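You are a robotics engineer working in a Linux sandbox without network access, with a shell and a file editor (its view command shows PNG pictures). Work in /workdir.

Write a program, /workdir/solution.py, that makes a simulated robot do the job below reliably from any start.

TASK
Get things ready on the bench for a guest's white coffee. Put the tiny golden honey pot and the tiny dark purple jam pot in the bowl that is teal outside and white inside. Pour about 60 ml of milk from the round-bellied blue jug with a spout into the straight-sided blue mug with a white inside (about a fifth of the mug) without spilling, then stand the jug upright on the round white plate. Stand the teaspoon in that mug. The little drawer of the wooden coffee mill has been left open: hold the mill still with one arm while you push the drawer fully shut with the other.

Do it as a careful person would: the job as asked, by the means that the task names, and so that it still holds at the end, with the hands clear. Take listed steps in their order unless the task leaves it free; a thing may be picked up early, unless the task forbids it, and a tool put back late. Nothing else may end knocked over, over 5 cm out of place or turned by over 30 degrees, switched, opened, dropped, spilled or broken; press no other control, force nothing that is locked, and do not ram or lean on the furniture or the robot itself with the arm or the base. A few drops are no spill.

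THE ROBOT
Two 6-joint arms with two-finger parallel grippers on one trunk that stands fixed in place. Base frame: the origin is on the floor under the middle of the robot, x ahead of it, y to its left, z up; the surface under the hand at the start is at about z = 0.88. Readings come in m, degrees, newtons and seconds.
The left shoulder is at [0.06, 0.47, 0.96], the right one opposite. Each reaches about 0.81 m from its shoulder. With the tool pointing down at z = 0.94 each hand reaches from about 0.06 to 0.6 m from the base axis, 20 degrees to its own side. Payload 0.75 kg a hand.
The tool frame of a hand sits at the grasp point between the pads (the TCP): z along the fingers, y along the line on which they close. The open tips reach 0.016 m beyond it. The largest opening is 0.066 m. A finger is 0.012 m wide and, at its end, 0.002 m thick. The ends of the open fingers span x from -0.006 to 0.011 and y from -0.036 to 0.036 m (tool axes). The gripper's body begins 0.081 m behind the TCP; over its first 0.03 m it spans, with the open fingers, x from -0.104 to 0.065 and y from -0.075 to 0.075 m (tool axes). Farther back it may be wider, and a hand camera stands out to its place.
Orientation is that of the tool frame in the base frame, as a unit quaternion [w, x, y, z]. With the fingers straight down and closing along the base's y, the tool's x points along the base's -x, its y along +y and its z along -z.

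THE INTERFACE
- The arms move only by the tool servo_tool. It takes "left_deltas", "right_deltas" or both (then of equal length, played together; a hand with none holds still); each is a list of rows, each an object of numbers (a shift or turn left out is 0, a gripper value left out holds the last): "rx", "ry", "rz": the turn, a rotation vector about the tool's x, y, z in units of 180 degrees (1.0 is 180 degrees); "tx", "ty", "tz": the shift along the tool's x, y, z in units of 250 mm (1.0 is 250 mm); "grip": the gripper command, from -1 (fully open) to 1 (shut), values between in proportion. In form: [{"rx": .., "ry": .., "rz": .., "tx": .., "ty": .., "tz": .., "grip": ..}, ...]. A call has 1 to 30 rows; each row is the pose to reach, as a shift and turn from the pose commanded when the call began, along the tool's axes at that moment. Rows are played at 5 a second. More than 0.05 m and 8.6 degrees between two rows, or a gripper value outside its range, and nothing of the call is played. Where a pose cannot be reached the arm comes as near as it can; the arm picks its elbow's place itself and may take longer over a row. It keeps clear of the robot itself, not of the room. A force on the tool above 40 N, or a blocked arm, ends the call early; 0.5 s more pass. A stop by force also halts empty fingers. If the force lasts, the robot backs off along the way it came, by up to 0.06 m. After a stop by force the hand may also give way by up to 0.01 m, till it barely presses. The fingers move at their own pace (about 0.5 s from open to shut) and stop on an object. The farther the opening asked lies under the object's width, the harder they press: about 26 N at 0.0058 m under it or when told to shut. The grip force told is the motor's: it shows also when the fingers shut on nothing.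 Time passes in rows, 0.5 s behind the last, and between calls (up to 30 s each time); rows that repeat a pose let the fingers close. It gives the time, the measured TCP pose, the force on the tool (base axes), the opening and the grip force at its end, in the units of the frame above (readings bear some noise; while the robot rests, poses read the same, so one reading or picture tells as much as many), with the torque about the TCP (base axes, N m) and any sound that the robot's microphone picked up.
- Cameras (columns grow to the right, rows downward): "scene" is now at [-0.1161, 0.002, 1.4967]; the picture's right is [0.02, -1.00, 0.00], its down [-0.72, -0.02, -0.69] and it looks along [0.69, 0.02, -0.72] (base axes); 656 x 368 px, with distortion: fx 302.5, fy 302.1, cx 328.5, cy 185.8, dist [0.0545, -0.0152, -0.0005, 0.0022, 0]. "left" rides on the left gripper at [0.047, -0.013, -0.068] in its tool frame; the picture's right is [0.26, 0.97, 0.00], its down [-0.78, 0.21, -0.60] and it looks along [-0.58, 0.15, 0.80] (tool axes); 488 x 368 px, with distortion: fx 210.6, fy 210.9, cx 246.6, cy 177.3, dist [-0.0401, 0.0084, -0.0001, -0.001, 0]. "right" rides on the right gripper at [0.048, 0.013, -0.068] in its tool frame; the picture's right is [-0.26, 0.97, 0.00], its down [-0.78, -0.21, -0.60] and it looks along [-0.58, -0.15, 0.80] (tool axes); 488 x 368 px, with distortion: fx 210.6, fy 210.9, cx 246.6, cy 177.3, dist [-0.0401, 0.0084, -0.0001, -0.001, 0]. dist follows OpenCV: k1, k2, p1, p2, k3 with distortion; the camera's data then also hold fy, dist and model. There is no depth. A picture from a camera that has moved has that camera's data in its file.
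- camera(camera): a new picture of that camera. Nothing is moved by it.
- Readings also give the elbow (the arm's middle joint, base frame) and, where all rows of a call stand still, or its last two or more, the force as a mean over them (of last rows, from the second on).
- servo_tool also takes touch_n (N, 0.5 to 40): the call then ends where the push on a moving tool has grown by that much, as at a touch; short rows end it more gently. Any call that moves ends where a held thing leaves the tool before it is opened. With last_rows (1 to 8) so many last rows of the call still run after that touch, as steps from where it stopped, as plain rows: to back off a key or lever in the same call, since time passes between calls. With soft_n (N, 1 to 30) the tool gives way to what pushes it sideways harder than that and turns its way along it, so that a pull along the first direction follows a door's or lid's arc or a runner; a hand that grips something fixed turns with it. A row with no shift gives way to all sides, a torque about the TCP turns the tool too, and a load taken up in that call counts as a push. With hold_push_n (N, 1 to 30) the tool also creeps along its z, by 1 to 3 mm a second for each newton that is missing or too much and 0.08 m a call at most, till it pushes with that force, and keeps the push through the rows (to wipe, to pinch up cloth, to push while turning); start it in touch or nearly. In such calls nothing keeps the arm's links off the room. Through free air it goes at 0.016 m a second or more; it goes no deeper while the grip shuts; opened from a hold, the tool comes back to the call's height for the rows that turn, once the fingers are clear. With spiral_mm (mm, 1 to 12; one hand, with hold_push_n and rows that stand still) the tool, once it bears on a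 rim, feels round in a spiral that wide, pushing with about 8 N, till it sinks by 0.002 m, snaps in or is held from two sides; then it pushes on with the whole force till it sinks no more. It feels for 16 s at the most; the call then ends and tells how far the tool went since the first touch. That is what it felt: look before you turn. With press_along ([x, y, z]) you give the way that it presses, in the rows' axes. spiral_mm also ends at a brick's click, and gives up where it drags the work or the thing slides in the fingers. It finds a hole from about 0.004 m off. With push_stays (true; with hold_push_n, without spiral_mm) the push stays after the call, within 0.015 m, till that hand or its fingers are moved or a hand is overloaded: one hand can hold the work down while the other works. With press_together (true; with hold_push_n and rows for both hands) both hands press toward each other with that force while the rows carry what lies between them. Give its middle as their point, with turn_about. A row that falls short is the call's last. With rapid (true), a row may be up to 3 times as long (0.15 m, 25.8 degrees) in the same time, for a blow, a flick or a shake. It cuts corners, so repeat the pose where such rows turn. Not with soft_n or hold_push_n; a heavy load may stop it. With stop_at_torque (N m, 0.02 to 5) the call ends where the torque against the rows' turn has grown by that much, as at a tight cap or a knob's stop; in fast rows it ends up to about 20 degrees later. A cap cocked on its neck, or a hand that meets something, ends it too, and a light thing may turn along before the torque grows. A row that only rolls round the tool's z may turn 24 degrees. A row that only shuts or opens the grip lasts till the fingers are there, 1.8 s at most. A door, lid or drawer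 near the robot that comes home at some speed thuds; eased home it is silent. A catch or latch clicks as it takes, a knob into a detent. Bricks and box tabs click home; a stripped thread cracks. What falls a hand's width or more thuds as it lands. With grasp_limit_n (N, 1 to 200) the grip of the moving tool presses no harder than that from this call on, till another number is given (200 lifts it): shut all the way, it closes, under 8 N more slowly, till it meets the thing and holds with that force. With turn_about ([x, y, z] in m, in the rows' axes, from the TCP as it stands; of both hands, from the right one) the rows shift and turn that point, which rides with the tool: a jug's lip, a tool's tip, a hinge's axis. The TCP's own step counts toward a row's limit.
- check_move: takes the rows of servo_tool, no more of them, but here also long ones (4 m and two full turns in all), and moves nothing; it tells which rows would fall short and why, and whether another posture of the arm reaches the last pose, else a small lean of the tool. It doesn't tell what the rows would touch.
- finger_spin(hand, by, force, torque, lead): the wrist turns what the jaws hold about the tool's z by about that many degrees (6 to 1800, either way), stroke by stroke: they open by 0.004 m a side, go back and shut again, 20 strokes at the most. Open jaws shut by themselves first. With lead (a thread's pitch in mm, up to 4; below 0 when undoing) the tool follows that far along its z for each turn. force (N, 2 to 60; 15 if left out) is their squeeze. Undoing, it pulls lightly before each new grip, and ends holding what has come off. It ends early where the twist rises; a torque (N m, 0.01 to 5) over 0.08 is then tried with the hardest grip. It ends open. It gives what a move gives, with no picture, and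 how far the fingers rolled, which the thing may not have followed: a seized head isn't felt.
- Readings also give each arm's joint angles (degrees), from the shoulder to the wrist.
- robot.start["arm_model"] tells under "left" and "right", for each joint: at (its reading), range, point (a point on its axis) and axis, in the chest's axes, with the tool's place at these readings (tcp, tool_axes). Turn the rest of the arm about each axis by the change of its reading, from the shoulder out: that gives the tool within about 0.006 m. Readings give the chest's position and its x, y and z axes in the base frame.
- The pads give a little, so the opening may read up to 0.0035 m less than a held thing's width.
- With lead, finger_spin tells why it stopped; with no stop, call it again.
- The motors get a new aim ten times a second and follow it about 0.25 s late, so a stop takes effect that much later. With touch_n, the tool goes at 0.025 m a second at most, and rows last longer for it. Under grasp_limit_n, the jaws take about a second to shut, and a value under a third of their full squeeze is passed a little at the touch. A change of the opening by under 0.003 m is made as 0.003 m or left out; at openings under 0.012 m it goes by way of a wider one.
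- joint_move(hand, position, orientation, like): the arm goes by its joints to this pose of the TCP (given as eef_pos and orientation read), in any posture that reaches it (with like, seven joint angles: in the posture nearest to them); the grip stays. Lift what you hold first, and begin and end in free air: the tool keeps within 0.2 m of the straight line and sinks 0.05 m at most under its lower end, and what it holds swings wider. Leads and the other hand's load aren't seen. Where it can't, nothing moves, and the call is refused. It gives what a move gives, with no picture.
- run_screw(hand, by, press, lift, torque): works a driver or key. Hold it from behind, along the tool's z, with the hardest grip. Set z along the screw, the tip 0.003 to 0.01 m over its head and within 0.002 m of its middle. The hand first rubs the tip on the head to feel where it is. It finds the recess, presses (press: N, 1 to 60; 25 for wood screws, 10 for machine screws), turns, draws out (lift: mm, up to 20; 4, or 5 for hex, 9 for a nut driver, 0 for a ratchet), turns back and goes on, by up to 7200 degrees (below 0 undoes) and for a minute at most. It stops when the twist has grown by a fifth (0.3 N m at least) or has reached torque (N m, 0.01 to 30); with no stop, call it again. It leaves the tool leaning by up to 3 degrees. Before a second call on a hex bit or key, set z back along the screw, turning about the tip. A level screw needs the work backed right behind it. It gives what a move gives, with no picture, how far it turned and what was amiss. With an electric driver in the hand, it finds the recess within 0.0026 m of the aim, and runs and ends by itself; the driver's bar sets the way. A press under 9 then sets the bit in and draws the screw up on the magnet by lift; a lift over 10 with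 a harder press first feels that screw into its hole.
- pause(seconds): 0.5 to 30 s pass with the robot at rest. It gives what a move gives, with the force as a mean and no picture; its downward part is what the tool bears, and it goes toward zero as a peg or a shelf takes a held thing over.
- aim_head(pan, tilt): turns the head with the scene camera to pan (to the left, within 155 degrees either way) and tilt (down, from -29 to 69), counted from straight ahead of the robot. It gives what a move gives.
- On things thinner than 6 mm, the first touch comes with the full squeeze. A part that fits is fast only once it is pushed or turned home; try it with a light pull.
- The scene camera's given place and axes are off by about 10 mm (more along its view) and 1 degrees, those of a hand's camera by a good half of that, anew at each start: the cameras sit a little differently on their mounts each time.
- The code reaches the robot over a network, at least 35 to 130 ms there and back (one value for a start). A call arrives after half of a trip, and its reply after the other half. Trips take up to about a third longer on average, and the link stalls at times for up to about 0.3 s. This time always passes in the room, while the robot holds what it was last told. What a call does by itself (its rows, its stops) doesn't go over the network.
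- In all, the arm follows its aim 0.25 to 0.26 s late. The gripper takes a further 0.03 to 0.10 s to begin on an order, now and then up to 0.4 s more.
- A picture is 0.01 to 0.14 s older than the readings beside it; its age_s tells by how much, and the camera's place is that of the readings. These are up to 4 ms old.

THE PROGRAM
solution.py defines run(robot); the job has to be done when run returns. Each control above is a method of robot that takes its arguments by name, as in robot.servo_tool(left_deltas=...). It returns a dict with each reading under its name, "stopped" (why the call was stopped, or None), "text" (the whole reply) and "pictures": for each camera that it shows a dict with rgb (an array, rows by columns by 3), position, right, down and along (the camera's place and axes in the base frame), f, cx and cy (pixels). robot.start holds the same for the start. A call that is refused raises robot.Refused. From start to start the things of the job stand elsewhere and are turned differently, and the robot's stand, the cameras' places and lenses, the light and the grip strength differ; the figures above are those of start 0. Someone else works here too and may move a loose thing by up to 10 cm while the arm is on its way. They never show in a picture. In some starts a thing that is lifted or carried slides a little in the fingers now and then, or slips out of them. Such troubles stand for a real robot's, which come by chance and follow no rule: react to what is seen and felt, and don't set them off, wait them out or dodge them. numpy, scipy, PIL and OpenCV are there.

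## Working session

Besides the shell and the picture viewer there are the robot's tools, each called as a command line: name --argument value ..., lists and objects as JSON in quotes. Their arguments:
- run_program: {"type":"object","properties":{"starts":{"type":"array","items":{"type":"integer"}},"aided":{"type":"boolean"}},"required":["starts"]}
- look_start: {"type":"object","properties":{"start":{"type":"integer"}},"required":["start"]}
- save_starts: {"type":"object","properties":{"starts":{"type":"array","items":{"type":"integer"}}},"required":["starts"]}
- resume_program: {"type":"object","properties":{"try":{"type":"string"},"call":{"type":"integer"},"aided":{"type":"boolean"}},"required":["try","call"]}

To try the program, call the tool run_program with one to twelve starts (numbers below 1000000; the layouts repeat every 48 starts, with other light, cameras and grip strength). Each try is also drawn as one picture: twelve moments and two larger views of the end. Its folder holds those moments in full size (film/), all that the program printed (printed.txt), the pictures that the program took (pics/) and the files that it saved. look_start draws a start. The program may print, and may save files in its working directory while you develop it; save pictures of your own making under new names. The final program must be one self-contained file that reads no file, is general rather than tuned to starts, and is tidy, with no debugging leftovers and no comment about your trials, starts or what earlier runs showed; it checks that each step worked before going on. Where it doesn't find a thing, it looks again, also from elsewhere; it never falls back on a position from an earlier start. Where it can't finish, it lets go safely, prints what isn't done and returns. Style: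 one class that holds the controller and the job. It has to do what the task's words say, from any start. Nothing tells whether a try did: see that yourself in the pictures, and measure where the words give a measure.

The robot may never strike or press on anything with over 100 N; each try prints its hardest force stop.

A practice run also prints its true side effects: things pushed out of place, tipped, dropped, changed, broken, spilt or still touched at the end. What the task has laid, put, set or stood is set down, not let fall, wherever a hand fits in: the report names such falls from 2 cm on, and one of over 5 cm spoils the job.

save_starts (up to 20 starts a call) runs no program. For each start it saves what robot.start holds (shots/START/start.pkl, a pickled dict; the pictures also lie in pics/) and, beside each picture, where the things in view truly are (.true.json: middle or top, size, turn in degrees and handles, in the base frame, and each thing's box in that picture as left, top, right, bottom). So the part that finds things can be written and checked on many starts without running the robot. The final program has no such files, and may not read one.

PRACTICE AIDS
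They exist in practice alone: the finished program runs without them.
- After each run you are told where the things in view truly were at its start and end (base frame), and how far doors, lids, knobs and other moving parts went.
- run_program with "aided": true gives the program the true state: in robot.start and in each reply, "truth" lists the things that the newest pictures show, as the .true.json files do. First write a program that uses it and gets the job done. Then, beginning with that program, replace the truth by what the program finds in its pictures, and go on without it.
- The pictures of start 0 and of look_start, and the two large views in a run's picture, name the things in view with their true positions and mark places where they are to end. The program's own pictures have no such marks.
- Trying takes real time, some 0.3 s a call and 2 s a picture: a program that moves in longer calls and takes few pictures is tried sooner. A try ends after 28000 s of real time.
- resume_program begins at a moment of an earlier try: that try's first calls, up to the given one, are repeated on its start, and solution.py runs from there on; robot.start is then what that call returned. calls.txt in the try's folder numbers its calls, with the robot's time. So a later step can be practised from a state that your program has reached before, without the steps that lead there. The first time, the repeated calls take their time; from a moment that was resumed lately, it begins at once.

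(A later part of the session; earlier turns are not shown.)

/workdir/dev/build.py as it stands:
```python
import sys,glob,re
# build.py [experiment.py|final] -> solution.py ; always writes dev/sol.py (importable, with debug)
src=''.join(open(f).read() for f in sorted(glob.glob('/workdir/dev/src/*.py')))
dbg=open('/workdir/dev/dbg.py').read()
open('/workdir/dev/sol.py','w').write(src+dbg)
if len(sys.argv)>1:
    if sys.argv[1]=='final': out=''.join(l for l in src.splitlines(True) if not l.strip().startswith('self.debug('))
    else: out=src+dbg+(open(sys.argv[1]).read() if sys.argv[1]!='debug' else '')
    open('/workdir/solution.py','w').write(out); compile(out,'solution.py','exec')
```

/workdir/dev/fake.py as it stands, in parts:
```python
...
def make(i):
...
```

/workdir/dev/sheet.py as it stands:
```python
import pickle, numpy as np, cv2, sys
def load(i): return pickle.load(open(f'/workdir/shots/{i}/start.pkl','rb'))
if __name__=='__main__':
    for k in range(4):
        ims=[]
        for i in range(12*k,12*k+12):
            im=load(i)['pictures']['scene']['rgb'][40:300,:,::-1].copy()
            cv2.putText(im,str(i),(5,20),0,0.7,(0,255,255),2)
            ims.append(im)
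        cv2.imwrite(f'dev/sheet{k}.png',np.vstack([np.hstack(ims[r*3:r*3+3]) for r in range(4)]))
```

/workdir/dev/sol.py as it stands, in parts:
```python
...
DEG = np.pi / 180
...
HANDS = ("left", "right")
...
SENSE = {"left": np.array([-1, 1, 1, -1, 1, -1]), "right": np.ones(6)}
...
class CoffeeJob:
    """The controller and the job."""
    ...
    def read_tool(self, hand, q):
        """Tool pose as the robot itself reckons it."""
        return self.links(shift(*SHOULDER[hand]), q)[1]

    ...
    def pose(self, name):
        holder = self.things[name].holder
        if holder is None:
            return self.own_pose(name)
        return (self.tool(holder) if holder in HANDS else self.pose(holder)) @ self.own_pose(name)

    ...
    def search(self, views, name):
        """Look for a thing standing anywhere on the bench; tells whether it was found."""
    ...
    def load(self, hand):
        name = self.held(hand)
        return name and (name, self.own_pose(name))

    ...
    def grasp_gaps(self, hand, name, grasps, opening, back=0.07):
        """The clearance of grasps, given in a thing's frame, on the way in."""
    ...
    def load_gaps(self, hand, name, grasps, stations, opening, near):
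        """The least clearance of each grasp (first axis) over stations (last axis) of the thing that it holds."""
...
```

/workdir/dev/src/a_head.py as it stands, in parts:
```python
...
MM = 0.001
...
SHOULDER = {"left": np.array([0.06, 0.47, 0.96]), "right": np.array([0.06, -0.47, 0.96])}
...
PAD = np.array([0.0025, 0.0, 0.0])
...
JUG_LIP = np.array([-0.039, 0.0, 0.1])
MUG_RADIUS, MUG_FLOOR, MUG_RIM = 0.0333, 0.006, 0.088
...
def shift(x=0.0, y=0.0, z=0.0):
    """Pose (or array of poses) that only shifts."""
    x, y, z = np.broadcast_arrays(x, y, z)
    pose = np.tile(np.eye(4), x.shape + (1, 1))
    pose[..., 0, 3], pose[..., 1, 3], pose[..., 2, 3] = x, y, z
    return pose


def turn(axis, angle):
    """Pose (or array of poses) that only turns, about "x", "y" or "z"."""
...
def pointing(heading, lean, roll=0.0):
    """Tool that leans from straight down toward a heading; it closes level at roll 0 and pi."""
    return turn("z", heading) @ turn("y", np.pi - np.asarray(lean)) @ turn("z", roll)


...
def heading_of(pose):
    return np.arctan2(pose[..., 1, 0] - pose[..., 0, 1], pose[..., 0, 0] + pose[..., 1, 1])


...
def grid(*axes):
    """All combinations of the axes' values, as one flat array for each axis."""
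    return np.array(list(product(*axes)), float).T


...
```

```bash
cd /workdir; cat dev/dbg.py; echo ------; cat dev/x_g.py; echo ------; cat dev/fake.py; echo -----; cat dev/t_p.py
```

```text
import time, pickle
np.set_printoptions(suppress=True, linewidth=200)
VERBOSE = {"register", "note", "places", "settle", "clutter"}
LOG = [None]
def say(*a):
    if LOG[0] is None: print(*a)
    else: print(*a, file=LOG[0], flush=True)
SAVE = [True, 0]
def _overlay(self, view):
    im = cv2.resize(np.ascontiguousarray(view.lens["rgb"][:, :, ::-1]), None, fx=2, fy=2, interpolation=cv2.INTER_CUBIC)
    hulls = self.scenery(view, self.known())
    if view.camera in HANDS: hulls += self.finger_hulls(view, 1) + self.finger_hulls(view, -1)
    idx, pts, px, n = self.outline(view, hulls, self.screen(view, False))
    for i, p in zip(idx, px):
        im[int(p[1] * 2 + .5):int(p[1] * 2 + 2), int(p[0] * 2 + .5):int(p[0] * 2 + 2)] = (0, 255, 0) if hulls[i].name in view.seen or hulls[i].name == "fingers" else (0, 0, 255)
    return im
def _debug(self, kind, *a):
    if kind not in VERBOSE: return
    if kind == "register":
        view = a[0]; SAVE[1] += 1
        say(f"  [{SAVE[1]}] t={self.now['time']} cpu={time.process_time():.0f} {view.camera}", " ".join(f"{k}:{v:.2f}" for k, v in view.seen.items()), "GONE" if view.gone else "", *view.gone)
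        if SAVE[0]: cv2.imwrite(f"ov_{SAVE[1]:03d}_{view.camera}.jpg", _overlay(self, view))
    elif kind == "note": say(f" t={self.now['time']}", *a)
    elif kind == "places": say("  places", *[f"{n}={(self.pose(n)[:2,3]*1e3).round()}/{heading_of(self.pose(n))/DEG:.0f}" for n in self.known()])
    elif kind == "clutter":
        if SAVE[0]: cv2.imwrite("clutter.png", np.uint8(np.clip(self.clutter.gap * 3000, 0, 255))[::-1, ::-1])
    else: say("   ", kind, *[x.camera if isinstance(x, Record) else x for x in a])
CoffeeJob.debug = _debug

class Spy:
    def __init__(s, robot): s.rb = robot; s.start = robot.start; s.Refused = robot.Refused; s.n = 0; s.rec = []
    def __getattr__(s, name):
        def call(**k):
            r = getattr(s.rb, name)(**k); s.n += 1; s.rec.append((name, k, r if name != "camera" else dict(r, pictures={c: {a: b for a, b in p.items() if a != "rgb"} for c, p in r["pictures"].items()})))
            if name != "camera":
                h = k.get("hand") or ("left" if "left_deltas" in k else "right")
                odd = [l for l in r["text"].splitlines() if not l.startswith(("time", "left_", "right_", "chest", "head pan"))]
                say(f"      #{s.n} {name[:5]} {h[0]} n={len(k.get(h + '_deltas', []))} t={r['time']} p={r[h + '_eef_pos']} w={r[h + '_width']} g={r[h + '_gripper_force']} F={r[h + '_ft_force']}", r["stopped"] or "", *odd)
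            return r
        return call
------

def G(lean, z, depth): return np.array([shift(69 * MM, 0, z * MM) @ pointing(side*np.pi/2, lean * DEG, roll) @ shift(-PAD[0], 0, depth*MM-0.016) for side in (1, -1) for roll in (0, np.pi)])
def N(lean, z, depth): return np.array([shift(0, 0, z * MM) @ pointing(h * DEG, lean * DEG, roll) @ shift(-PAD[0], 0, depth*MM-0.016) for h in (-40, -20, 0, 20, 40, 140, 160, 180, 200, 220) for roll in (0, np.pi)])
def jt(robot, self, cam="right"):
    r = robot.camera(camera=cam); v = self.view(cam, r["pictures"][cam])
    T = r.get("truth"); T = T.get("things", T) if isinstance(T, dict) else T
    t = [t for t in T if t["name"] == "milk jug"]
    return v, (t[0]["centre"], t[0]["yaw"], t[0]["tilt"]) if t else None
def run(robot):
    LOG[0] = open("log.txt", "w")
    robot = Spy(robot); self = CoffeeJob(robot)
    for h in HANDS: self.view(h, robot.start["pictures"][h])
    for h in HANDS: self.place_joints(h, self.solve(h, self.lookout(h)))
    self.survey("jug", "mug", "plate")
    tests = [(G, 45, 63, 20), (G, 35, 62, 22), (G, 55, 64, 18), (G, 40, 63, 12), (N, 20, 80, 4), (N, 40, 80, 4)]
    good = []
    def take(spec, pour=False):
        gs = spec[0](*spec[1:]); op = 0.036 if spec[0] is G else OPEN
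        gaps = np.minimum(self.grasp_gaps("right", "jug", gs, op, 0.05), 0.012) - self.effort("right", self.pose("jug") @ gs)
        if pour: gaps = np.minimum(gaps, self.pour_gaps(gs)[1].max(1))
        say("TEST", spec[1:], gaps.round(3))
        if gaps.max() < -0.001: raise Trouble("no room")
        self.pick("right", "jug", gs[gaps.argmax()], op, (0.06, 0.035, 0.0), (0.001, 0.025) if spec[0] is G else (0.05, 0.065))
        say("RES gripped", spec[0].__name__, spec[1:], gaps.argmax(), self.width("right"), self.now["right_gripper_force"], jt(robot, self)[1])
        return op
    for spec in tests:
        try: op = take(spec)
        except Trouble as t:
            say("TROUBLE", t); self.doubted.clear(); continue
        was = self.pose("jug"); tool = self.tool("right")
        try:
            self.lift("right", 0.016); t = jt(robot, self)[1]; say("RES lifted", self.width("right"), t)
            if t[2] < 12:
                self.lift("right", 0.016); self.now = robot.pause(seconds=2); v, t = jt(robot, self); say("RES waited", self.width("right"), t)
                if spec[0] is G: good.append((t[2], spec[1:]))
        except Trouble as t: say("TROUBLE", t)
        self.follow("right", self.line(self.tool("right"), tool, 0.004), 0.25, False)
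        self.grip("right", op); self.stand("jug", was[:2, 3], heading_of(was), 8)
        self.follow("right", self.line(self.tool("right"), self.tool("right") @ shift(z=-0.06), 0.004), 0.4)
        v, t = jt(robot, self); self.register(v); say("RES released", t)
    if not good or min(good)[0] > 12: return
    rec = []
    def keep(tag, cams):
        vs = []
        for c in cams:
            v, t = jt(robot, self, c); self.register(v); vs.append((c, v.lens, v.pose)); say("RES", tag, c, round(np.arccos(self.pose("jug")[2, 2]) / DEG, 1), self.width("right"), t)
        rec.append((tag, vs, self.pose("mug"), self.pose("jug"))); pickle.dump(rec, open("rec.pkl", "wb"))
        return v
    take((G,) + min(good)[1], True); self.lift("right", 0.04); self.loosen("jug", 3, (4, 4, 4)); keep("lifted", ["right"])
    az, pg = self.pour_gaps(np.linalg.inv(self.own_pose("jug"))[None])
    q = self.solve("right", self.tool_for("jug", self.pouring(az, 0.0)))
    a = az[(np.minimum(pg[0], .003) + 0.001 * np.nan_to_num(q[:, 2])).argmax()]
    say("azimuth", a / DEG, pg.round(3))
    self.travel("right", self.tool_for("jug", self.pouring(a, 0.0)))
    later = self.tool_for("jug", self.pouring(a, np.array([25, 50, 75]) * DEG))
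    self.travel("left", self.sighting("left", self.pose("mug")[:3, 3] + (0, 0, MUG_RIM), 0.19, 31 * DEG, np.zeros(2), later))
    self.loosen("mug", (3, 3, 0), 0); self.loosen("jug", 2, 2); self.milk_in_mug(keep("empty", ["left"]))
    def tip(a0, a1, pace):
        path = self.tool_for("jug", self.pouring(a, np.linspace(a0, a1, int(abs(a1 - a0)) + 2)[1:] * DEG))
        self.follow("right", path, pace)
    last, t = 0, 40
    while t < 85:
        tip(last, t, 0.4); last = t
        self.now = robot.pause(seconds=2)
        self.loosen("jug", 1, 1.5); ml = self.milk_in_mug(keep(f"t{t:.0f}", ["left"])); say("RES milk", ml)
        if ml and ml > 52: break
        t += np.clip((56 - (ml or 0)) / 5, 1, 5)
    tip(last, 0, 0.6); say("RES milk", self.milk_in_mug(keep("t0", ["left"])))
    self.park("left")
    goal = self.pose("plate") @ shift(z=0.005) @ turn("z", heading_of(self.pose("jug")) - heading_of(self.pose("plate")))
    gs = np.array([self.tool_for("jug", goal @ turn("z", b * 15 * DEG)) for b in range(24)])
    g = gs[(np.minimum(self.clearance("right", gs, 0.03, self.load("right"), ("plate", "bench")), .015) - self.effort("right", gs)).argmax()]
    self.travel("right", shift(z=0.04) @ g); self.reach("right", g, 0.25); self.let_go("right", 0.036, "plate")
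    keep("end", ["right"])
------
# kinematic stand-in for the robot: checks planning on true layouts, no pictures
from t_find import *
class Fake:
    class Refused(Exception): pass
    def __init__(s,i):
        s.start=load(i); s.r=dict(s.start); s.t=0; s.calls=0; s.cmd={}; s.J=None; s.rows=0
    def setq(s,h,q): s.r=dict(s.r); s.r[h+'_joint angles']=np.insert(q*SENSE[h]/DEG,2,0).tolist(); s.r['stopped']=None; s.r['time']=round(s.t,1); s.calls+=1; return s.r
    def joint_move(s,hand,position,orientation,like):
        q=np.delete(like,2)*DEG*SENSE[hand]; s.cmd[hand]=s.J.read_tool(hand,q); s.t+=2; return s.setq(hand,q)
    def servo_tool(s,**k):
        h='left' if 'left_deltas' in k else 'right'; rows=k[h+'_deltas']; assert 1<=len(rows)<=30
        P=np.array([np.eye(4)]+[nudge(np.r_[np.array([r['tx'],r['ty'],r['tz']])*.25,np.array([r['rx'],r['ry'],r['rz']])*np.pi]) for r in rows])
        l,a=apart(P[1:],P[:-1]); assert l.max()<.05 and a.max()<8.6*DEG,(l.max(),a.max()/DEG)
        s.cmd[h]=s.cmd[h]@P[-1]; s.t+=.6+.2*len(rows); w=.033*(1-rows[-1]['grip'])
        if w<.001:
            d={n:np.linalg.norm(s.J.pose(n)[:3,3]+s.J.pose(n)[:3,:3]@o-s.J.tool(h)[:3,3]) for n,o in dict(jug=(0,0,.084),honey=(0,0,.026),jam=(0,0,.026),spoon=(-.085,0,.01),mill=(0,0,.16)).items()}
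            n=min(d,key=d.get); w=dict(jug=.058,honey=.04,jam=.04,spoon=.006,mill=.003)[n] if d[n]<(.07 if n=='mill' else .03) else 0
        s.r[h+'_width']=w
        q=s.J.command[h] if 0 else None
        return s.setq(h,s.last(h))
    def pause(s,seconds): s.t+=seconds; return s.r
    def aim_head(s,pan,tilt): s.r=dict(s.r); s.r['head pan, tilt']=[pan,tilt]; return s.r
def make(i):
    R=Fake(i); J=CoffeeJob(R); R.J=J; T=truth(i)
    J.locate([J.view(c,R.start['pictures'][c]) for c in ('scene',)]) if 0 else None
    for n in NAMES: J.assume(n,truepose(n,T),0,0)
    J.assume('drawer',shift(y=-.06),0,0,'mill')
    play=J.play
    def play2(h,c,**k): R.last=lambda h:c[-1]; play(h,c,**k)
    J.play=play2; J.lag=lambda h,q,r:np.zeros(6)
    J.survey=lambda *a:None; J.look=lambda *a,**k:Record(seen={},gone=[])
    for h in HANDS: J.place_joints(h,J.solve(h,J.lookout(h)))
    return J,R
-----
from fake import *
def K(lean, z, roll): return shift(39.5 * MM, 0, z * MM) @ pointing(np.pi, lean * DEG, roll) @ shift(-PAD[0], 0, -0.016)
def G(lean, side, roll,z=63,depth=20): return shift(69 * MM, 0, z * MM) @ pointing(side*np.pi/2, lean * DEG, roll) @ shift(-PAD[0], 0, depth*MM-0.016)
fam={'K8':[K(8,54,r) for r in (0,np.pi)],'K22':[K(22,52,r) for r in (0,np.pi)]}
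for l in (35,45,55): fam[f'G{l}']=[G(l,s,r) for s in (1,-1) for r in (0,np.pi)]
for i in range(48):
  J,R=make(i); m=J.pose('mug')[:3,3]; d=np.hypot(*(m-SHOULDER['right'])[:2]); out=f"{i:2d} d={d:.2f} jug {J.pose('jug')[:2,3].round(2)} {heading_of(J.pose('jug'))/DEG:4.0f}"
  az=np.arange(36)*10*DEG; st=J.pouring(az[:,None],np.array([42,54,65,78])*DEG)
  pl=(J.pose('plate')@shift(z=.005)@turn('z',az))[:,None]
  for n,gs in fam.items():
    gs=np.array(gs); g=J.grasp_gaps('right','jug',gs,.036,.05); gl=J.grasp_gaps('left','jug',gs,.036,.05); pg=J.load_gaps('right','jug',gs,st,.006,()).max(1); pp=J.load_gaps('right','jug',gs,pl,.03,('plate','bench')).max(1)
    ok=(pg>.002)&(pp>.005)
    out+=f" | {n} {'Y' if (ok&(g>.004)).any() else '-'}{'p' if ok.any() else '-'}{'r' if (g>.004).any() else '-'}{'l' if (gl>.004).any() else '-'}"
  print(out)
```

View /workdir/start0/pics/000_scene.png

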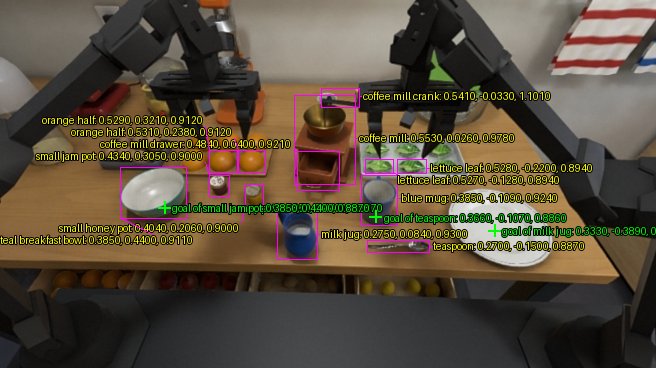

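```bash
cd /workdir; cat dev/t_f.py; ls runs runs/012_start*/ | head -50; head -c 1200 runs/012_start*/calls.txt | head -30; python3 -c "
import pickle
L,S=pickle.load(open('runs/006_start37/log.pkl','rb'))
print(len(L),type(L[0]),[type(x) for x in L[0]]); print(str(L[0])[:1500])"
```

```text
import pickle,sol
from sol import *
from sheet import load
J=CoffeeJob(Record(start=load(0)))
def jac(h,q):
    T=J.read_tool(h,q); M=[]
    for i in range(6):
        d=J.read_tool(h,q+np.eye(6)[i]*1e-6); w=d[:3,:3]@T[:3,:3].T; M.append(np.r_[(d-T)[:3,3],w[2,1],w[0,2],w[1,0]]/1e-6)
    return np.array(M).T
if __name__=='__main__':
  R=[]
  for s in (13,37):
    log,shots=pickle.load(open(f'../runs/006_start{s}/log.pkl','rb'))
    for e in log:
        r=[x for x in e if isinstance(x,dict) and 'left_ft_force' in x]
        if not r: continue
        r=r[0]
        for h in HANDS:
            q=np.delete(r[h+'_joint angles'],2)*DEG*SENSE[h]; W=np.r_[r[h+'_ft_force'],r[h+'_wrist_torque']]
            R.append(np.r_[q/DEG,np.linalg.norm(W[:3]),jac(h,q).T@W])
  R=np.array(R); print(len(R)); print(np.percentile(np.abs(R[:,7:]),[50,75,90,99],axis=0).round(2))
  R=R[np.argsort(-R[:,6])]; _,i=np.unique(R[:,:6].round(),axis=0,return_index=True); print(R[sorted(i)][:14].round(1))
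  print(R[np.argsort(R[:,2])][::6][:10].round(1))
runs:
004_start0
005_start0
006_start13
006_start37
007_start18
007_start2
007_start26
007_start30
007_start37
007_start38
007_start42
007_start47
007_start54
007_start55
007_start58
007_start7
008_start13
008_start17
009_start13
009_start17
009_start19
009_start32
010_start1
010_start13
010_start19
010_start35
011_start1
011_start13
011_start19
011_start35
012_start1
012_start13
012_start18
012_start35

runs/012_start1/:
calls.txt
clutter.png
film
film.png
log.txt
ov_001_left.jpg
ov_002_right.jpg
ov_003_scene.jpg
ov_004_left.jpg
ov_005_right.jpg
ov_006_scene.jpg
ov_007_left.jpg
ov_008_right.jpg
==> runs/012_start1/calls.txt <==
1 2.1 s joint_move
2 3.4 s joint_move
3 4.5 s aim_head
4 4.5 s camera
5 4.6 s camera
6 4.7 s camera
7 10.8 s servo_tool
8 10.8 s camera
9 11.9 s servo_tool
10 11.9 s camera
11 12.9 s servo_tool
12 13.7 s servo_tool
13 14.4 s servo_tool
14 15.2 s servo_tool
15 15.2 s camera
16 16.1 s servo_tool
17 16.8 s servo_tool
18 18.4 s servo_tool
19 19.1 s joint_move
20 21.4 s servo_tool
21 21.4 s camera
22 22.5 s servo_tool
23 23.2 s servo_tool
24 23.3 s camera
25 24.5 s servo_tool
26 25.2 s servo_tool
27 25.3 s camera
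28 26.3 s servo_tool
29 27.3 s servo_tool
52 <class 'tuple'> [<class 'str'>, <class 'numpy.ndarray'>, <class 'numpy.ndarray'>, <class 'numpy.ndarray'>, <class 'list'>]
('left', array([ 0.        , -0.34037434,  1.58103336,  0.        ,  1.90093363,
        0.        ]), array([-0.57395057, -0.58781392,  2.17205126, -0.56001661,  1.25654774,
        0.75578288]), array([-0.56723201, -0.56723201,  2.16769893, -0.55152404,  1.26536371,
        0.75572757]), [9.1, -2.9, 5.2])
```

```bash
cd /workdir/dev; python3 build.py; cat > t_f.py <<'E'
import pickle,sol
from sol import *
from sheet import load
J=CoffeeJob(Record(start=load(0)))
def jac(h,q):
    T=J.read_tool(h,q); M=[]
    for i in range(6):
        d=J.read_tool(h,q+np.eye(6)[i]*1e-6); w=d[:3,:3]@T[:3,:3].T; M.append(np.r_[(d-T)[:3,3],w[2,1],w[0,2],w[1,0]]/1e-6)
    return np.array(M).T
if __name__=='__main__':
  R=[]
  for s in (13,37):
    log,shots=pickle.load(open(f'../runs/006_start{s}/log.pkl','rb'))
    for h,r,dq,cam in shots:
        for h in HANDS:
            q=np.delete(r[h+'_joint angles'],2)*DEG*SENSE[h]; W=np.r_[r[h+'_ft_force'],r[h+'_wrist_torque']]
            R.append(np.r_[q/DEG,np.linalg.norm(W[:3]),jac(h,q).T@W])
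  R=np.array(R); print(len(R)); print(np.percentile(np.abs(R[:,7:]),[50,75,90,99],axis=0).round(2))
  R=R[np.argsort(-R[:,6])]; _,i=np.unique(R[:,:6].round(),axis=0,return_index=True); print(R[sorted(i)][:14].round(1))
  print(R[np.argsort(R[:,2])][::3][:14].round(1))
E
python3 t_f.py; python3 - <<'E'
import re,glob,numpy as np
for f in sorted(glob.glob('/workdir/runs/01[012]_*/log.txt')):
    rows=[]
    for l in open(f):
        m=re.search(r'#(\d+) \w+ (\w) n=\d+ t=\S+ p=(\[.*?\]) w=(\S+) g=\S+ F=(\[.*?\])',l)
        if m: rows.append((round(float(np.linalg.norm(eval(m[5]))),1),m[1],m[2],m[3],m[4],m[5]))
    print(f[14:25],*sorted(rows)[-1:], np.percentile([r[0] for r in rows],[50,90]).round() if rows else '')
E
```

```text
010_start1/ (30.7, '9', 'r', '[0.2825, 0.0193, 0.9524]', '0.0358', '[12.9, 27.5, 4.1]') [11. 29.]
010_start13 (31.3, '82', 'r', '[0.2699, -0.0776, 0.9552]', '0.0165', '[-2.2, -8.9, 29.9]') [ 9. 14.]
010_start19 (28.0, '52', 'r', '[0.2963, -0.0095, 0.9511]', '0.0363', '[12.9, 24.7, 2.7]') [ 9. 16.]
010_start35 (36.8, '70', 'r', '[0.3192, 0.0216, 0.9584]', '0.0355', '[17.1, 32.1, 5.8]') [13. 33.]
011_start1/ (31.3, '71', 'r', '[0.285, 0.015, 1.0088]', '0.0301', '[11.1, 28.2, 7.8]') [12. 23.]
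011_start13 (22.2, '88', 'l', '[0.2161, -0.0564, 1.0734]', '0.066', '[-2.9, 20.5, -8.0]') [11. 14.]
011_start19 (33.7, '9', 'r', '[0.3051, -0.0123, 1.0248]', '0.0299', '[14.6, 28.6, 10.3]') [13. 24.]
011_start35 (33.7, '68', 'r', '[0.3177, 0.0227, 0.9815]', '0.0115', '[-15.5, -27.2, -12.6]') [13. 28.]
012_start1/ (33.7, '56', 'r', '[0.3159, 0.0381, 1.0094]', '0.0659', '[10.5, 31.2, 7.3]') [14. 18.]
012_start13 (20.4, '92', 'r', '[0.2648, -0.0594, 1.0002]', '0.066', '[5.3, 19.4, 3.5]') [10. 14.]
012_start18 (31.8, '75', 'r', '[0.4594, 0.042, 0.981]', '0.0595', '[13.4, 28.7, 3.2]') [20. 29.]
012_start35 (36.7, '106', 'r', '[0.3247, 0.0586, 1.0002]', '0.0597', '[-17.0, -29.5, -13.7]') [13. 20.]Traceback (most recent call last):
  File "/workdir/dev/t_f.py", line 16, in <module>
    q=np.delete(r[h+'_joint angles'],2)*DEG*SENSE[h]; W=np.r_[r[h+'_ft_force'],r[h+'_wrist_torque']]
                ~^^^^^^^^^^^^^^^^^^^
TypeError: 'NoneType' object is not subscriptable
```

```bash
cd /workdir/dev; sed -i 's/        for h in HANDS:\n            q=np/XX/; s/    for h,r,dq,cam in shots:/    for h,r,dq,cam in [s for s in shots if s[1]]:/' t_f.py; python3 t_f.py
```

```text
208
[[0.16 0.27 1.38 0.13 0.76 0.02]
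 [0.36 0.8  4.12 0.26 2.6  0.05]
 [0.76 1.55 5.01 0.44 3.31 0.06]
 [1.63 2.56 5.88 0.73 4.3  0.1 ]]
[[-47.6  31.6  40.3   1.9 103.4 -23.9  27.9   0.2   2.7   5.9  -0.1   4.9   0. ]
 [ 70.3  23.4  41.7   8.5 107.6 -84.4  26.9   0.4   3.    5.8  -0.3   4.5   0. ]
 [-63.2  30.   44.7   0.4 112.1  12.2  26.3   0.1   2.3   5.5  -0.1   4.1   0.1]
 [ 62.1  32.5  43.6  15.  117.1 100.   26.2   1.3   2.    5.1  -0.2   4.    0. ]
 [ 48.3  23.3  59.3  -1.4  93.6  18.7  24.8   0.7  -1.4  -5.9   0.3  -4.3   0. ]
 [-30.8  14.3  59.3   2.6 112.2  46.   23.5  -0.3   1.4   5.6  -0.4   4.    0. ]
 [ 61.3  16.6  58.   -2.2 108.9 -19.6  22.6   0.2   2.    5.3   0.1   3.1   0.1]
 [-43.6  14.3  64.9   0.4  99.3 -55.8  22.4   0.8   1.9   5.9   0.2   3.9   0. ]
 [-63.2  13.2  69.8  -0.3 113.7  -0.5  22.2  -0.2   0.   -5.1  -0.2  -4.1   0. ]
 [-69.6  17.6  71.5  26.   64.7 -35.1  22.1  -0.7   0.   -5.    0.5  -3.8  -0. ]
 [-40.7  17.2  61.3  -5.2 100.5  34.8  20.9   0.    1.7   5.2   0.3   3.4  -0. ]
 [ 76.7  17.7  65.9 -10.3 108.5 -26.8  20.8  -0.3   1.6   5.    0.3   2.7   0. ]
 [-61.1  26.6  43.8  -5.3  86.7  34.2  20.6   0.1   2.    4.8   0.2   4.2  -0.1]
 [-48.9   3.7  77.8   1.9  92.3  20.2  20.1  -0.5   1.7   5.7  -0.2   3.2  -0. ]]
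[[ -47.6   31.6   40.3    1.9  103.4  -23.9   27.9    0.2    2.7    5.9   -0.1    4.9    0. ]
 [ -61.1   26.6   43.8   -5.3   86.7   34.2   20.6    0.1    2.     4.8    0.2    4.2   -0.1]
 [  61.3   16.6   58.    -2.2  108.9  -19.6   22.6    0.2    2.     5.3    0.1    3.1    0.1]
 [  31.8   11.8   60.7   26.7  102.6 -116.5   19.5    1.9    1.6    4.8   -0.4    3.6    0.1]
 [ -75.7   18.9   62.1   10.3  113.2   59.9   18.6    0.7    0.3    3.9   -0.1    2.7    0.1]
 [ -43.6   14.3   64.9    0.4   99.3  -55.8   22.4    0.8    1.9    5.9    0.2    3.9    0. ]
 [  76.7   17.7   65.9  -10.3  108.5  -26.8   20.8   -0.3    1.6    5.     0.3    2.7    0. ]
 [ -18.     3.2   68.4    4.5  115.3   12.9   13.9   -0.7    0.4    3.    -0.6    1.6    0. ]
 [  29.     3.7   70.    18.4  102.4  -39.7   16.6    0.3    1.2    4.6   -0.7    3.3    0.1]
 [ -44.8    8.1   73.6   -2.5   96.    88.5   14.8    0.2    1.1    4.2    0.3    2.7   -0.1]
 [  31.7    2.4   75.6    4.8  115.4   54.3   17.9   -0.2    0.8    4.1   -0.3    1.7   -0.1]
 [  75.    10.2   76.   -17.5   86.    87.8   15.3   -1.1    1.2    4.7    0.4    3.4    0. ]
 [  60.2   13.2   77.3  -11.    75.4   28.5   19.9    0.1   -0.9   -5.3   -0.4   -3.5   -0. ]
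 [   9.6    5.3   79.1   17.4  112.1   69.1    8.3    0.1    2.2    1.6   -0.5   -0.8    0. ]]
```

```bash
cd /workdir/dev; cat > t_p.py <<'E'
from fake import *
def K(lean, roll): return shift(39.5 * MM, 0, (55.2-lean/7) * MM) @ pointing(np.pi, lean * DEG, roll) @ shift(-PAD[0], 0, -0.016)
def pouring(self, azimuth, skew, tilt):
    tilts = np.array([0, 28, 42, 50, 60, 80]) * DEG
    back, above = (np.interp(tilt, tilts, row) * MM for row in ((62, 30, 9, 6, 5, 5), (55, 52, 48, 39, 29, 23)))
    return (shift(*self.pose("mug")[:3, 3]) @ turn("z", azimuth) @ shift(back, 0, MUG_RIM + above)
            @ turn("y", -np.asarray(tilt)) @ turn("z",skew) @ shift(*-JUG_LIP))
for i in range(48):
  J,R=make(i); m=J.pose('mug')[:3,3]; d=np.hypot(*(m-SHOULDER['right'])[:2]); out=f"{i:2d} d={d:.2f} jug {J.pose('jug')[:2,3].round(2)} {heading_of(J.pose('jug'))/DEG:4.0f}"
  az=np.arange(36)*10*DEG
  for lean in (8,15,22):
    gs=np.array([K(lean,r) for r in (0,np.pi)]); g=J.grasp_gaps('right','jug',gs,.03,.05); out+=f" |{lean} pick {g.max()*1e3:4.0f}:"
    for sk in (0,12,24):
      a,s=grid(az,(-sk*DEG,sk*DEG)); st=pouring(J,a[:,None],s[:,None],np.array([76,40,52,64])*DEG)
      pg=J.load_gaps('right','jug',gs,st,.006,()); out+=f" {max(pg.max()*1e3,-9):3.0f}"
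  print(out)
E
time python3 t_p.py
```

```text
 0 d=0.47 jug [0.26 0.07]   44 |8 pick -1000:  12  11  10 |15 pick -1000:  12  11  10 |22 pick -1000:  12  11  10
 1 d=0.55 jug [0.34 0.03] -170 |8 pick   25:  12  11  10 |15 pick   27:  -9  11  10 |22 pick   28:  -9  11  10
 2 d=0.54 jug [0.38 0.02]  -76 |8 pick   25:  12  11  10 |15 pick   27:   6  11  10 |22 pick   24:  -9  11  10
 3 d=0.48 jug [ 0.31 -0.02]    0 |8 pick    4:  12  11  10 |15 pick -1000:  12  11  10 |22 pick -1000:  12  11  10
 4 d=0.48 jug [0.38 0.01] -144 |8 pick   25:  12  11  10 |15 pick   27:  12  11  10 |22 pick   28:  12  11  10
 5 d=0.54 jug [ 0.41 -0.02]    0 |8 pick -1000:  12  11  10 |15 pick -1000:   6  11  10 |22 pick -1000:  -9  11  10
 6 d=0.54 jug [ 0.39 -0.  ]  131 |8 pick -1000:  12  11  10 |15 pick -1000:   6  11  10 |22 pick -1000:  -9  11  10
 7 d=0.58 jug [0.41 0.03]   23 |8 pick -1000:  -9  -9  10 |15 pick -1000:  -9  -9  10 |22 pick -1000:  -9  -9  10
 8 d=0.44 jug [ 0.33 -0.01]  133 |8 pick -1000:  12  11  10 |15 pick -1000:  12  11  10 |22 pick -1000:  12  11  10
 9 d=0.45 jug [ 0.31 -0.07]    9 |8 pick   13:  12  11  10 |15 pick    0:  12  11  10 |22 pick  -13:  12  11  10
10 d=0.57 jug [0.37 0.07]  -65 |8 pick -1000:  -9   8  10 |15 pick -1000:  -9  -9  10 |22 pick   10:  -9   1  10
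11 d=0.49 jug [0.29 0.06]   90 |8 pick -1000:  12  11  10 |15 pick -1000:  12  11  10 |22 pick -1000:  12  11  10
12 d=0.56 jug [0.41 0.03]    0 |8 pick -1000:   9  11  10 |15 pick -1000:  -9  11  10 |22 pick -1000:  -9  11  10
13 d=0.42 jug [ 0.26 -0.03]  -94 |8 pick   25:  12  11  10 |15 pick   27:  12  11  10 |22 pick   28:  12  11  10
14 d=0.42 jug [ 0.34 -0.08]   30 |8 pick   11:  12  11  10 |15 pick -1000:  12  11  10 |22 pick -1000:  12  11  10
15 d=0.47 jug [ 0.33 -0.07]    3 |8 pick   10:  12  11  10 |15 pick    5:  12  11  10 |22 pick   -7:  12  11  10
16 d=0.44 jug [0.31 0.02]  166 |8 pick   19:  12  11  10 |15 pick   23:  12  11  10 |22 pick   26:  12  11  10
17 d=0.51 jug [0.37 0.08] -147 |8 pick -1000:  12  11  10 |15 pick   27:  12  11  10 |22 pick   28:  12  11  10
18 d=0.61 jug [0.47 0.03]  178 |8 pick -1000:  -9  -9  -9 |15 pick -1000:  -9  -9  -9 |22 pick -1000:  -9  -9  -9
19 d=0.47 jug [ 0.35 -0.  ] -175 |8 pick   25:  12  11  10 |15 pick   27:  12  11  10 |22 pick   28:  12  11  10
20 d=0.54 jug [0.36 0.03]    0 |8 pick -1000:  12  11  10 |15 pick -1000:  11  11  10 |22 pick -1000:   7  11  10
21 d=0.47 jug [ 0.35 -0.01]   99 |8 pick -1000:  12  11  10 |15 pick -1000:  12  11  10 |22 pick -1000:  12  11  10
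22 d=0.54 jug [0.3  0.08]  -20 |8 pick -1000:  12  11  10 |15 pick -1000:   5  11  10 |22 pick -1000:  -9  11  10
23 d=0.55 jug [0.37 0.11]    7 |8 pick -1000:  12  11  10 |15 pick -1000:  -9  11  10 |22 pick -1000:  -9  11  10
24 d=0.47 jug [ 0.31 -0.02]    0 |8 pick    0:  12  11  10 |15 pick   -8:  12  11  10 |22 pick -1000:  12  11  10
25 d=0.50 jug [0.28 0.04]   99 |8 pick -1000:  12  11  10 |15 pick -1000:  12  11  10 |22 pick -1000:  12  11  10
26 d=0.47 jug [ 0.31 -0.02]    8 |8 pick -1000:  12  11  10 |15 pick -1000:  12  11  10 |22 pick -1000:  12  11  10
27 d=0.57 jug [0.41 0.03]    0 |8 pick -1000:  -9   8  10 |15 pick -1000:  -9  -9  10 |22 pick -1000:  -9   1  10
28 d=0.47 jug [ 0.28 -0.01]  102 |8 pick -1000:  12  11  10 |15 pick -1000:  12  11  10 |22 pick -1000:  12  11  10
29 d=0.60 jug [0.46 0.03]    0 |8 pick -1000:  -1  -1  -1 |15 pick -1000:  -1  -1  -1 |22 pick -1000:  -1  -1   7
30 d=0.49 jug [0.37 0.03]  -47 |8 pick -1000:  12  11  10 |15 pick -1000:  12  11  10 |22 pick    2:  12  11  10
31 d=0.49 jug [0.27 0.02]   80 |8 pick -1000:  12  11  10 |15 pick -1000:  12  11  10 |22 pick -1000:  12  11  10
32 d=0.50 jug [0.31 0.1 ]  -99 |8 pick   14:  12  11  10 |15 pick   21:  12  11  10 |22 pick   22:  12  11  10
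33 d=0.45 jug [ 0.33 -0.05] -167 |8 pick   25:  12  11  10 |15 pick   27:  12  11  10 |22 pick   28:  12  11  10
34 d=0.45 jug [0.3  0.04] -148 |8 pick   25:  12  11  10 |15 pick   27:  12  11  10 |22 pick   28:  12  11  10
35 d=0.49 jug [0.32 0.08]  -96 |8 pick   22:  12  11  10 |15 pick   26:  12  11  10 |22 pick   28:  12  11  10
36 d=0.54 jug [ 0.41 -0.02]    0 |8 pick -1000:  12  11  10 |15 pick -1000:   6  11  10 |22 pick -1000:  -9  11  10
37 d=0.50 jug [0.33 0.05]  137 |8 pick -1000:  12  11  10 |15 pick -1000:  12  11  10 |22 pick -1000:  12  11  10
38 d=0.54 jug [0.35 0.07]  -18 |8 pick -1000:  12  11  10 |15 pick -1000:   6  11  10 |22 pick -1000:  -9  11  10
39 d=0.44 jug [ 0.31 -0.02]    0 |8 pick    0:  12  11  10 |15 pick   -8:  12  11  10 |22 pick -1000:  12  11  10
40 d=0.49 jug [ 0.31 -0.02]    0 |8 pick    0:  12  11  10 |15 pick   -8:  12  11  10 |22 pick -1000:  12  11  10
41 d=0.55 jug [0.35 0.03]   98 |8 pick -1000:  12  11  10 |15 pick -1000:  -1  11  10 |22 pick -1000:  -1  11  10
42 d=0.54 jug [0.36 0.03] -106 |8 pick   23:  12  11  10 |15 pick   21:   6  11  10 |22 pick   24:  -9  11  10
43 d=0.53 jug [0.36 0.03]    0 |8 pick -1000:  12  11  10 |15 pick -1000:  12  11  10 |22 pick -1000:  11  11  10
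44 d=0.54 jug [0.37 0.1 ]  -96 |8 pick -1000:  12  11  10 |15 pick   17:  10  11  10 |22 pick   28:   6  11  10
45 d=0.40 jug [ 0.29 -0.11]  135 |8 pick   23:  12  11  10 |15 pick   23:  12  11  10 |22 pick   23:  12  11  10
46 d=0.54 jug [ 0.41 -0.02]    0 |8 pick -1000:  12  11  10 |15 pick -1000:   6  11  10 |22 pick -1000:  -9  11  10
47 d=0.58 jug [0.41 0.03]    0 |8 pick -1000:  -9  -9  10 |15 pick -1000:  -9  -9  10 |22 pick -1000:  -9  -9  10
real	0m7.187s
user	0m7.192s
sys	0m0.117s
```

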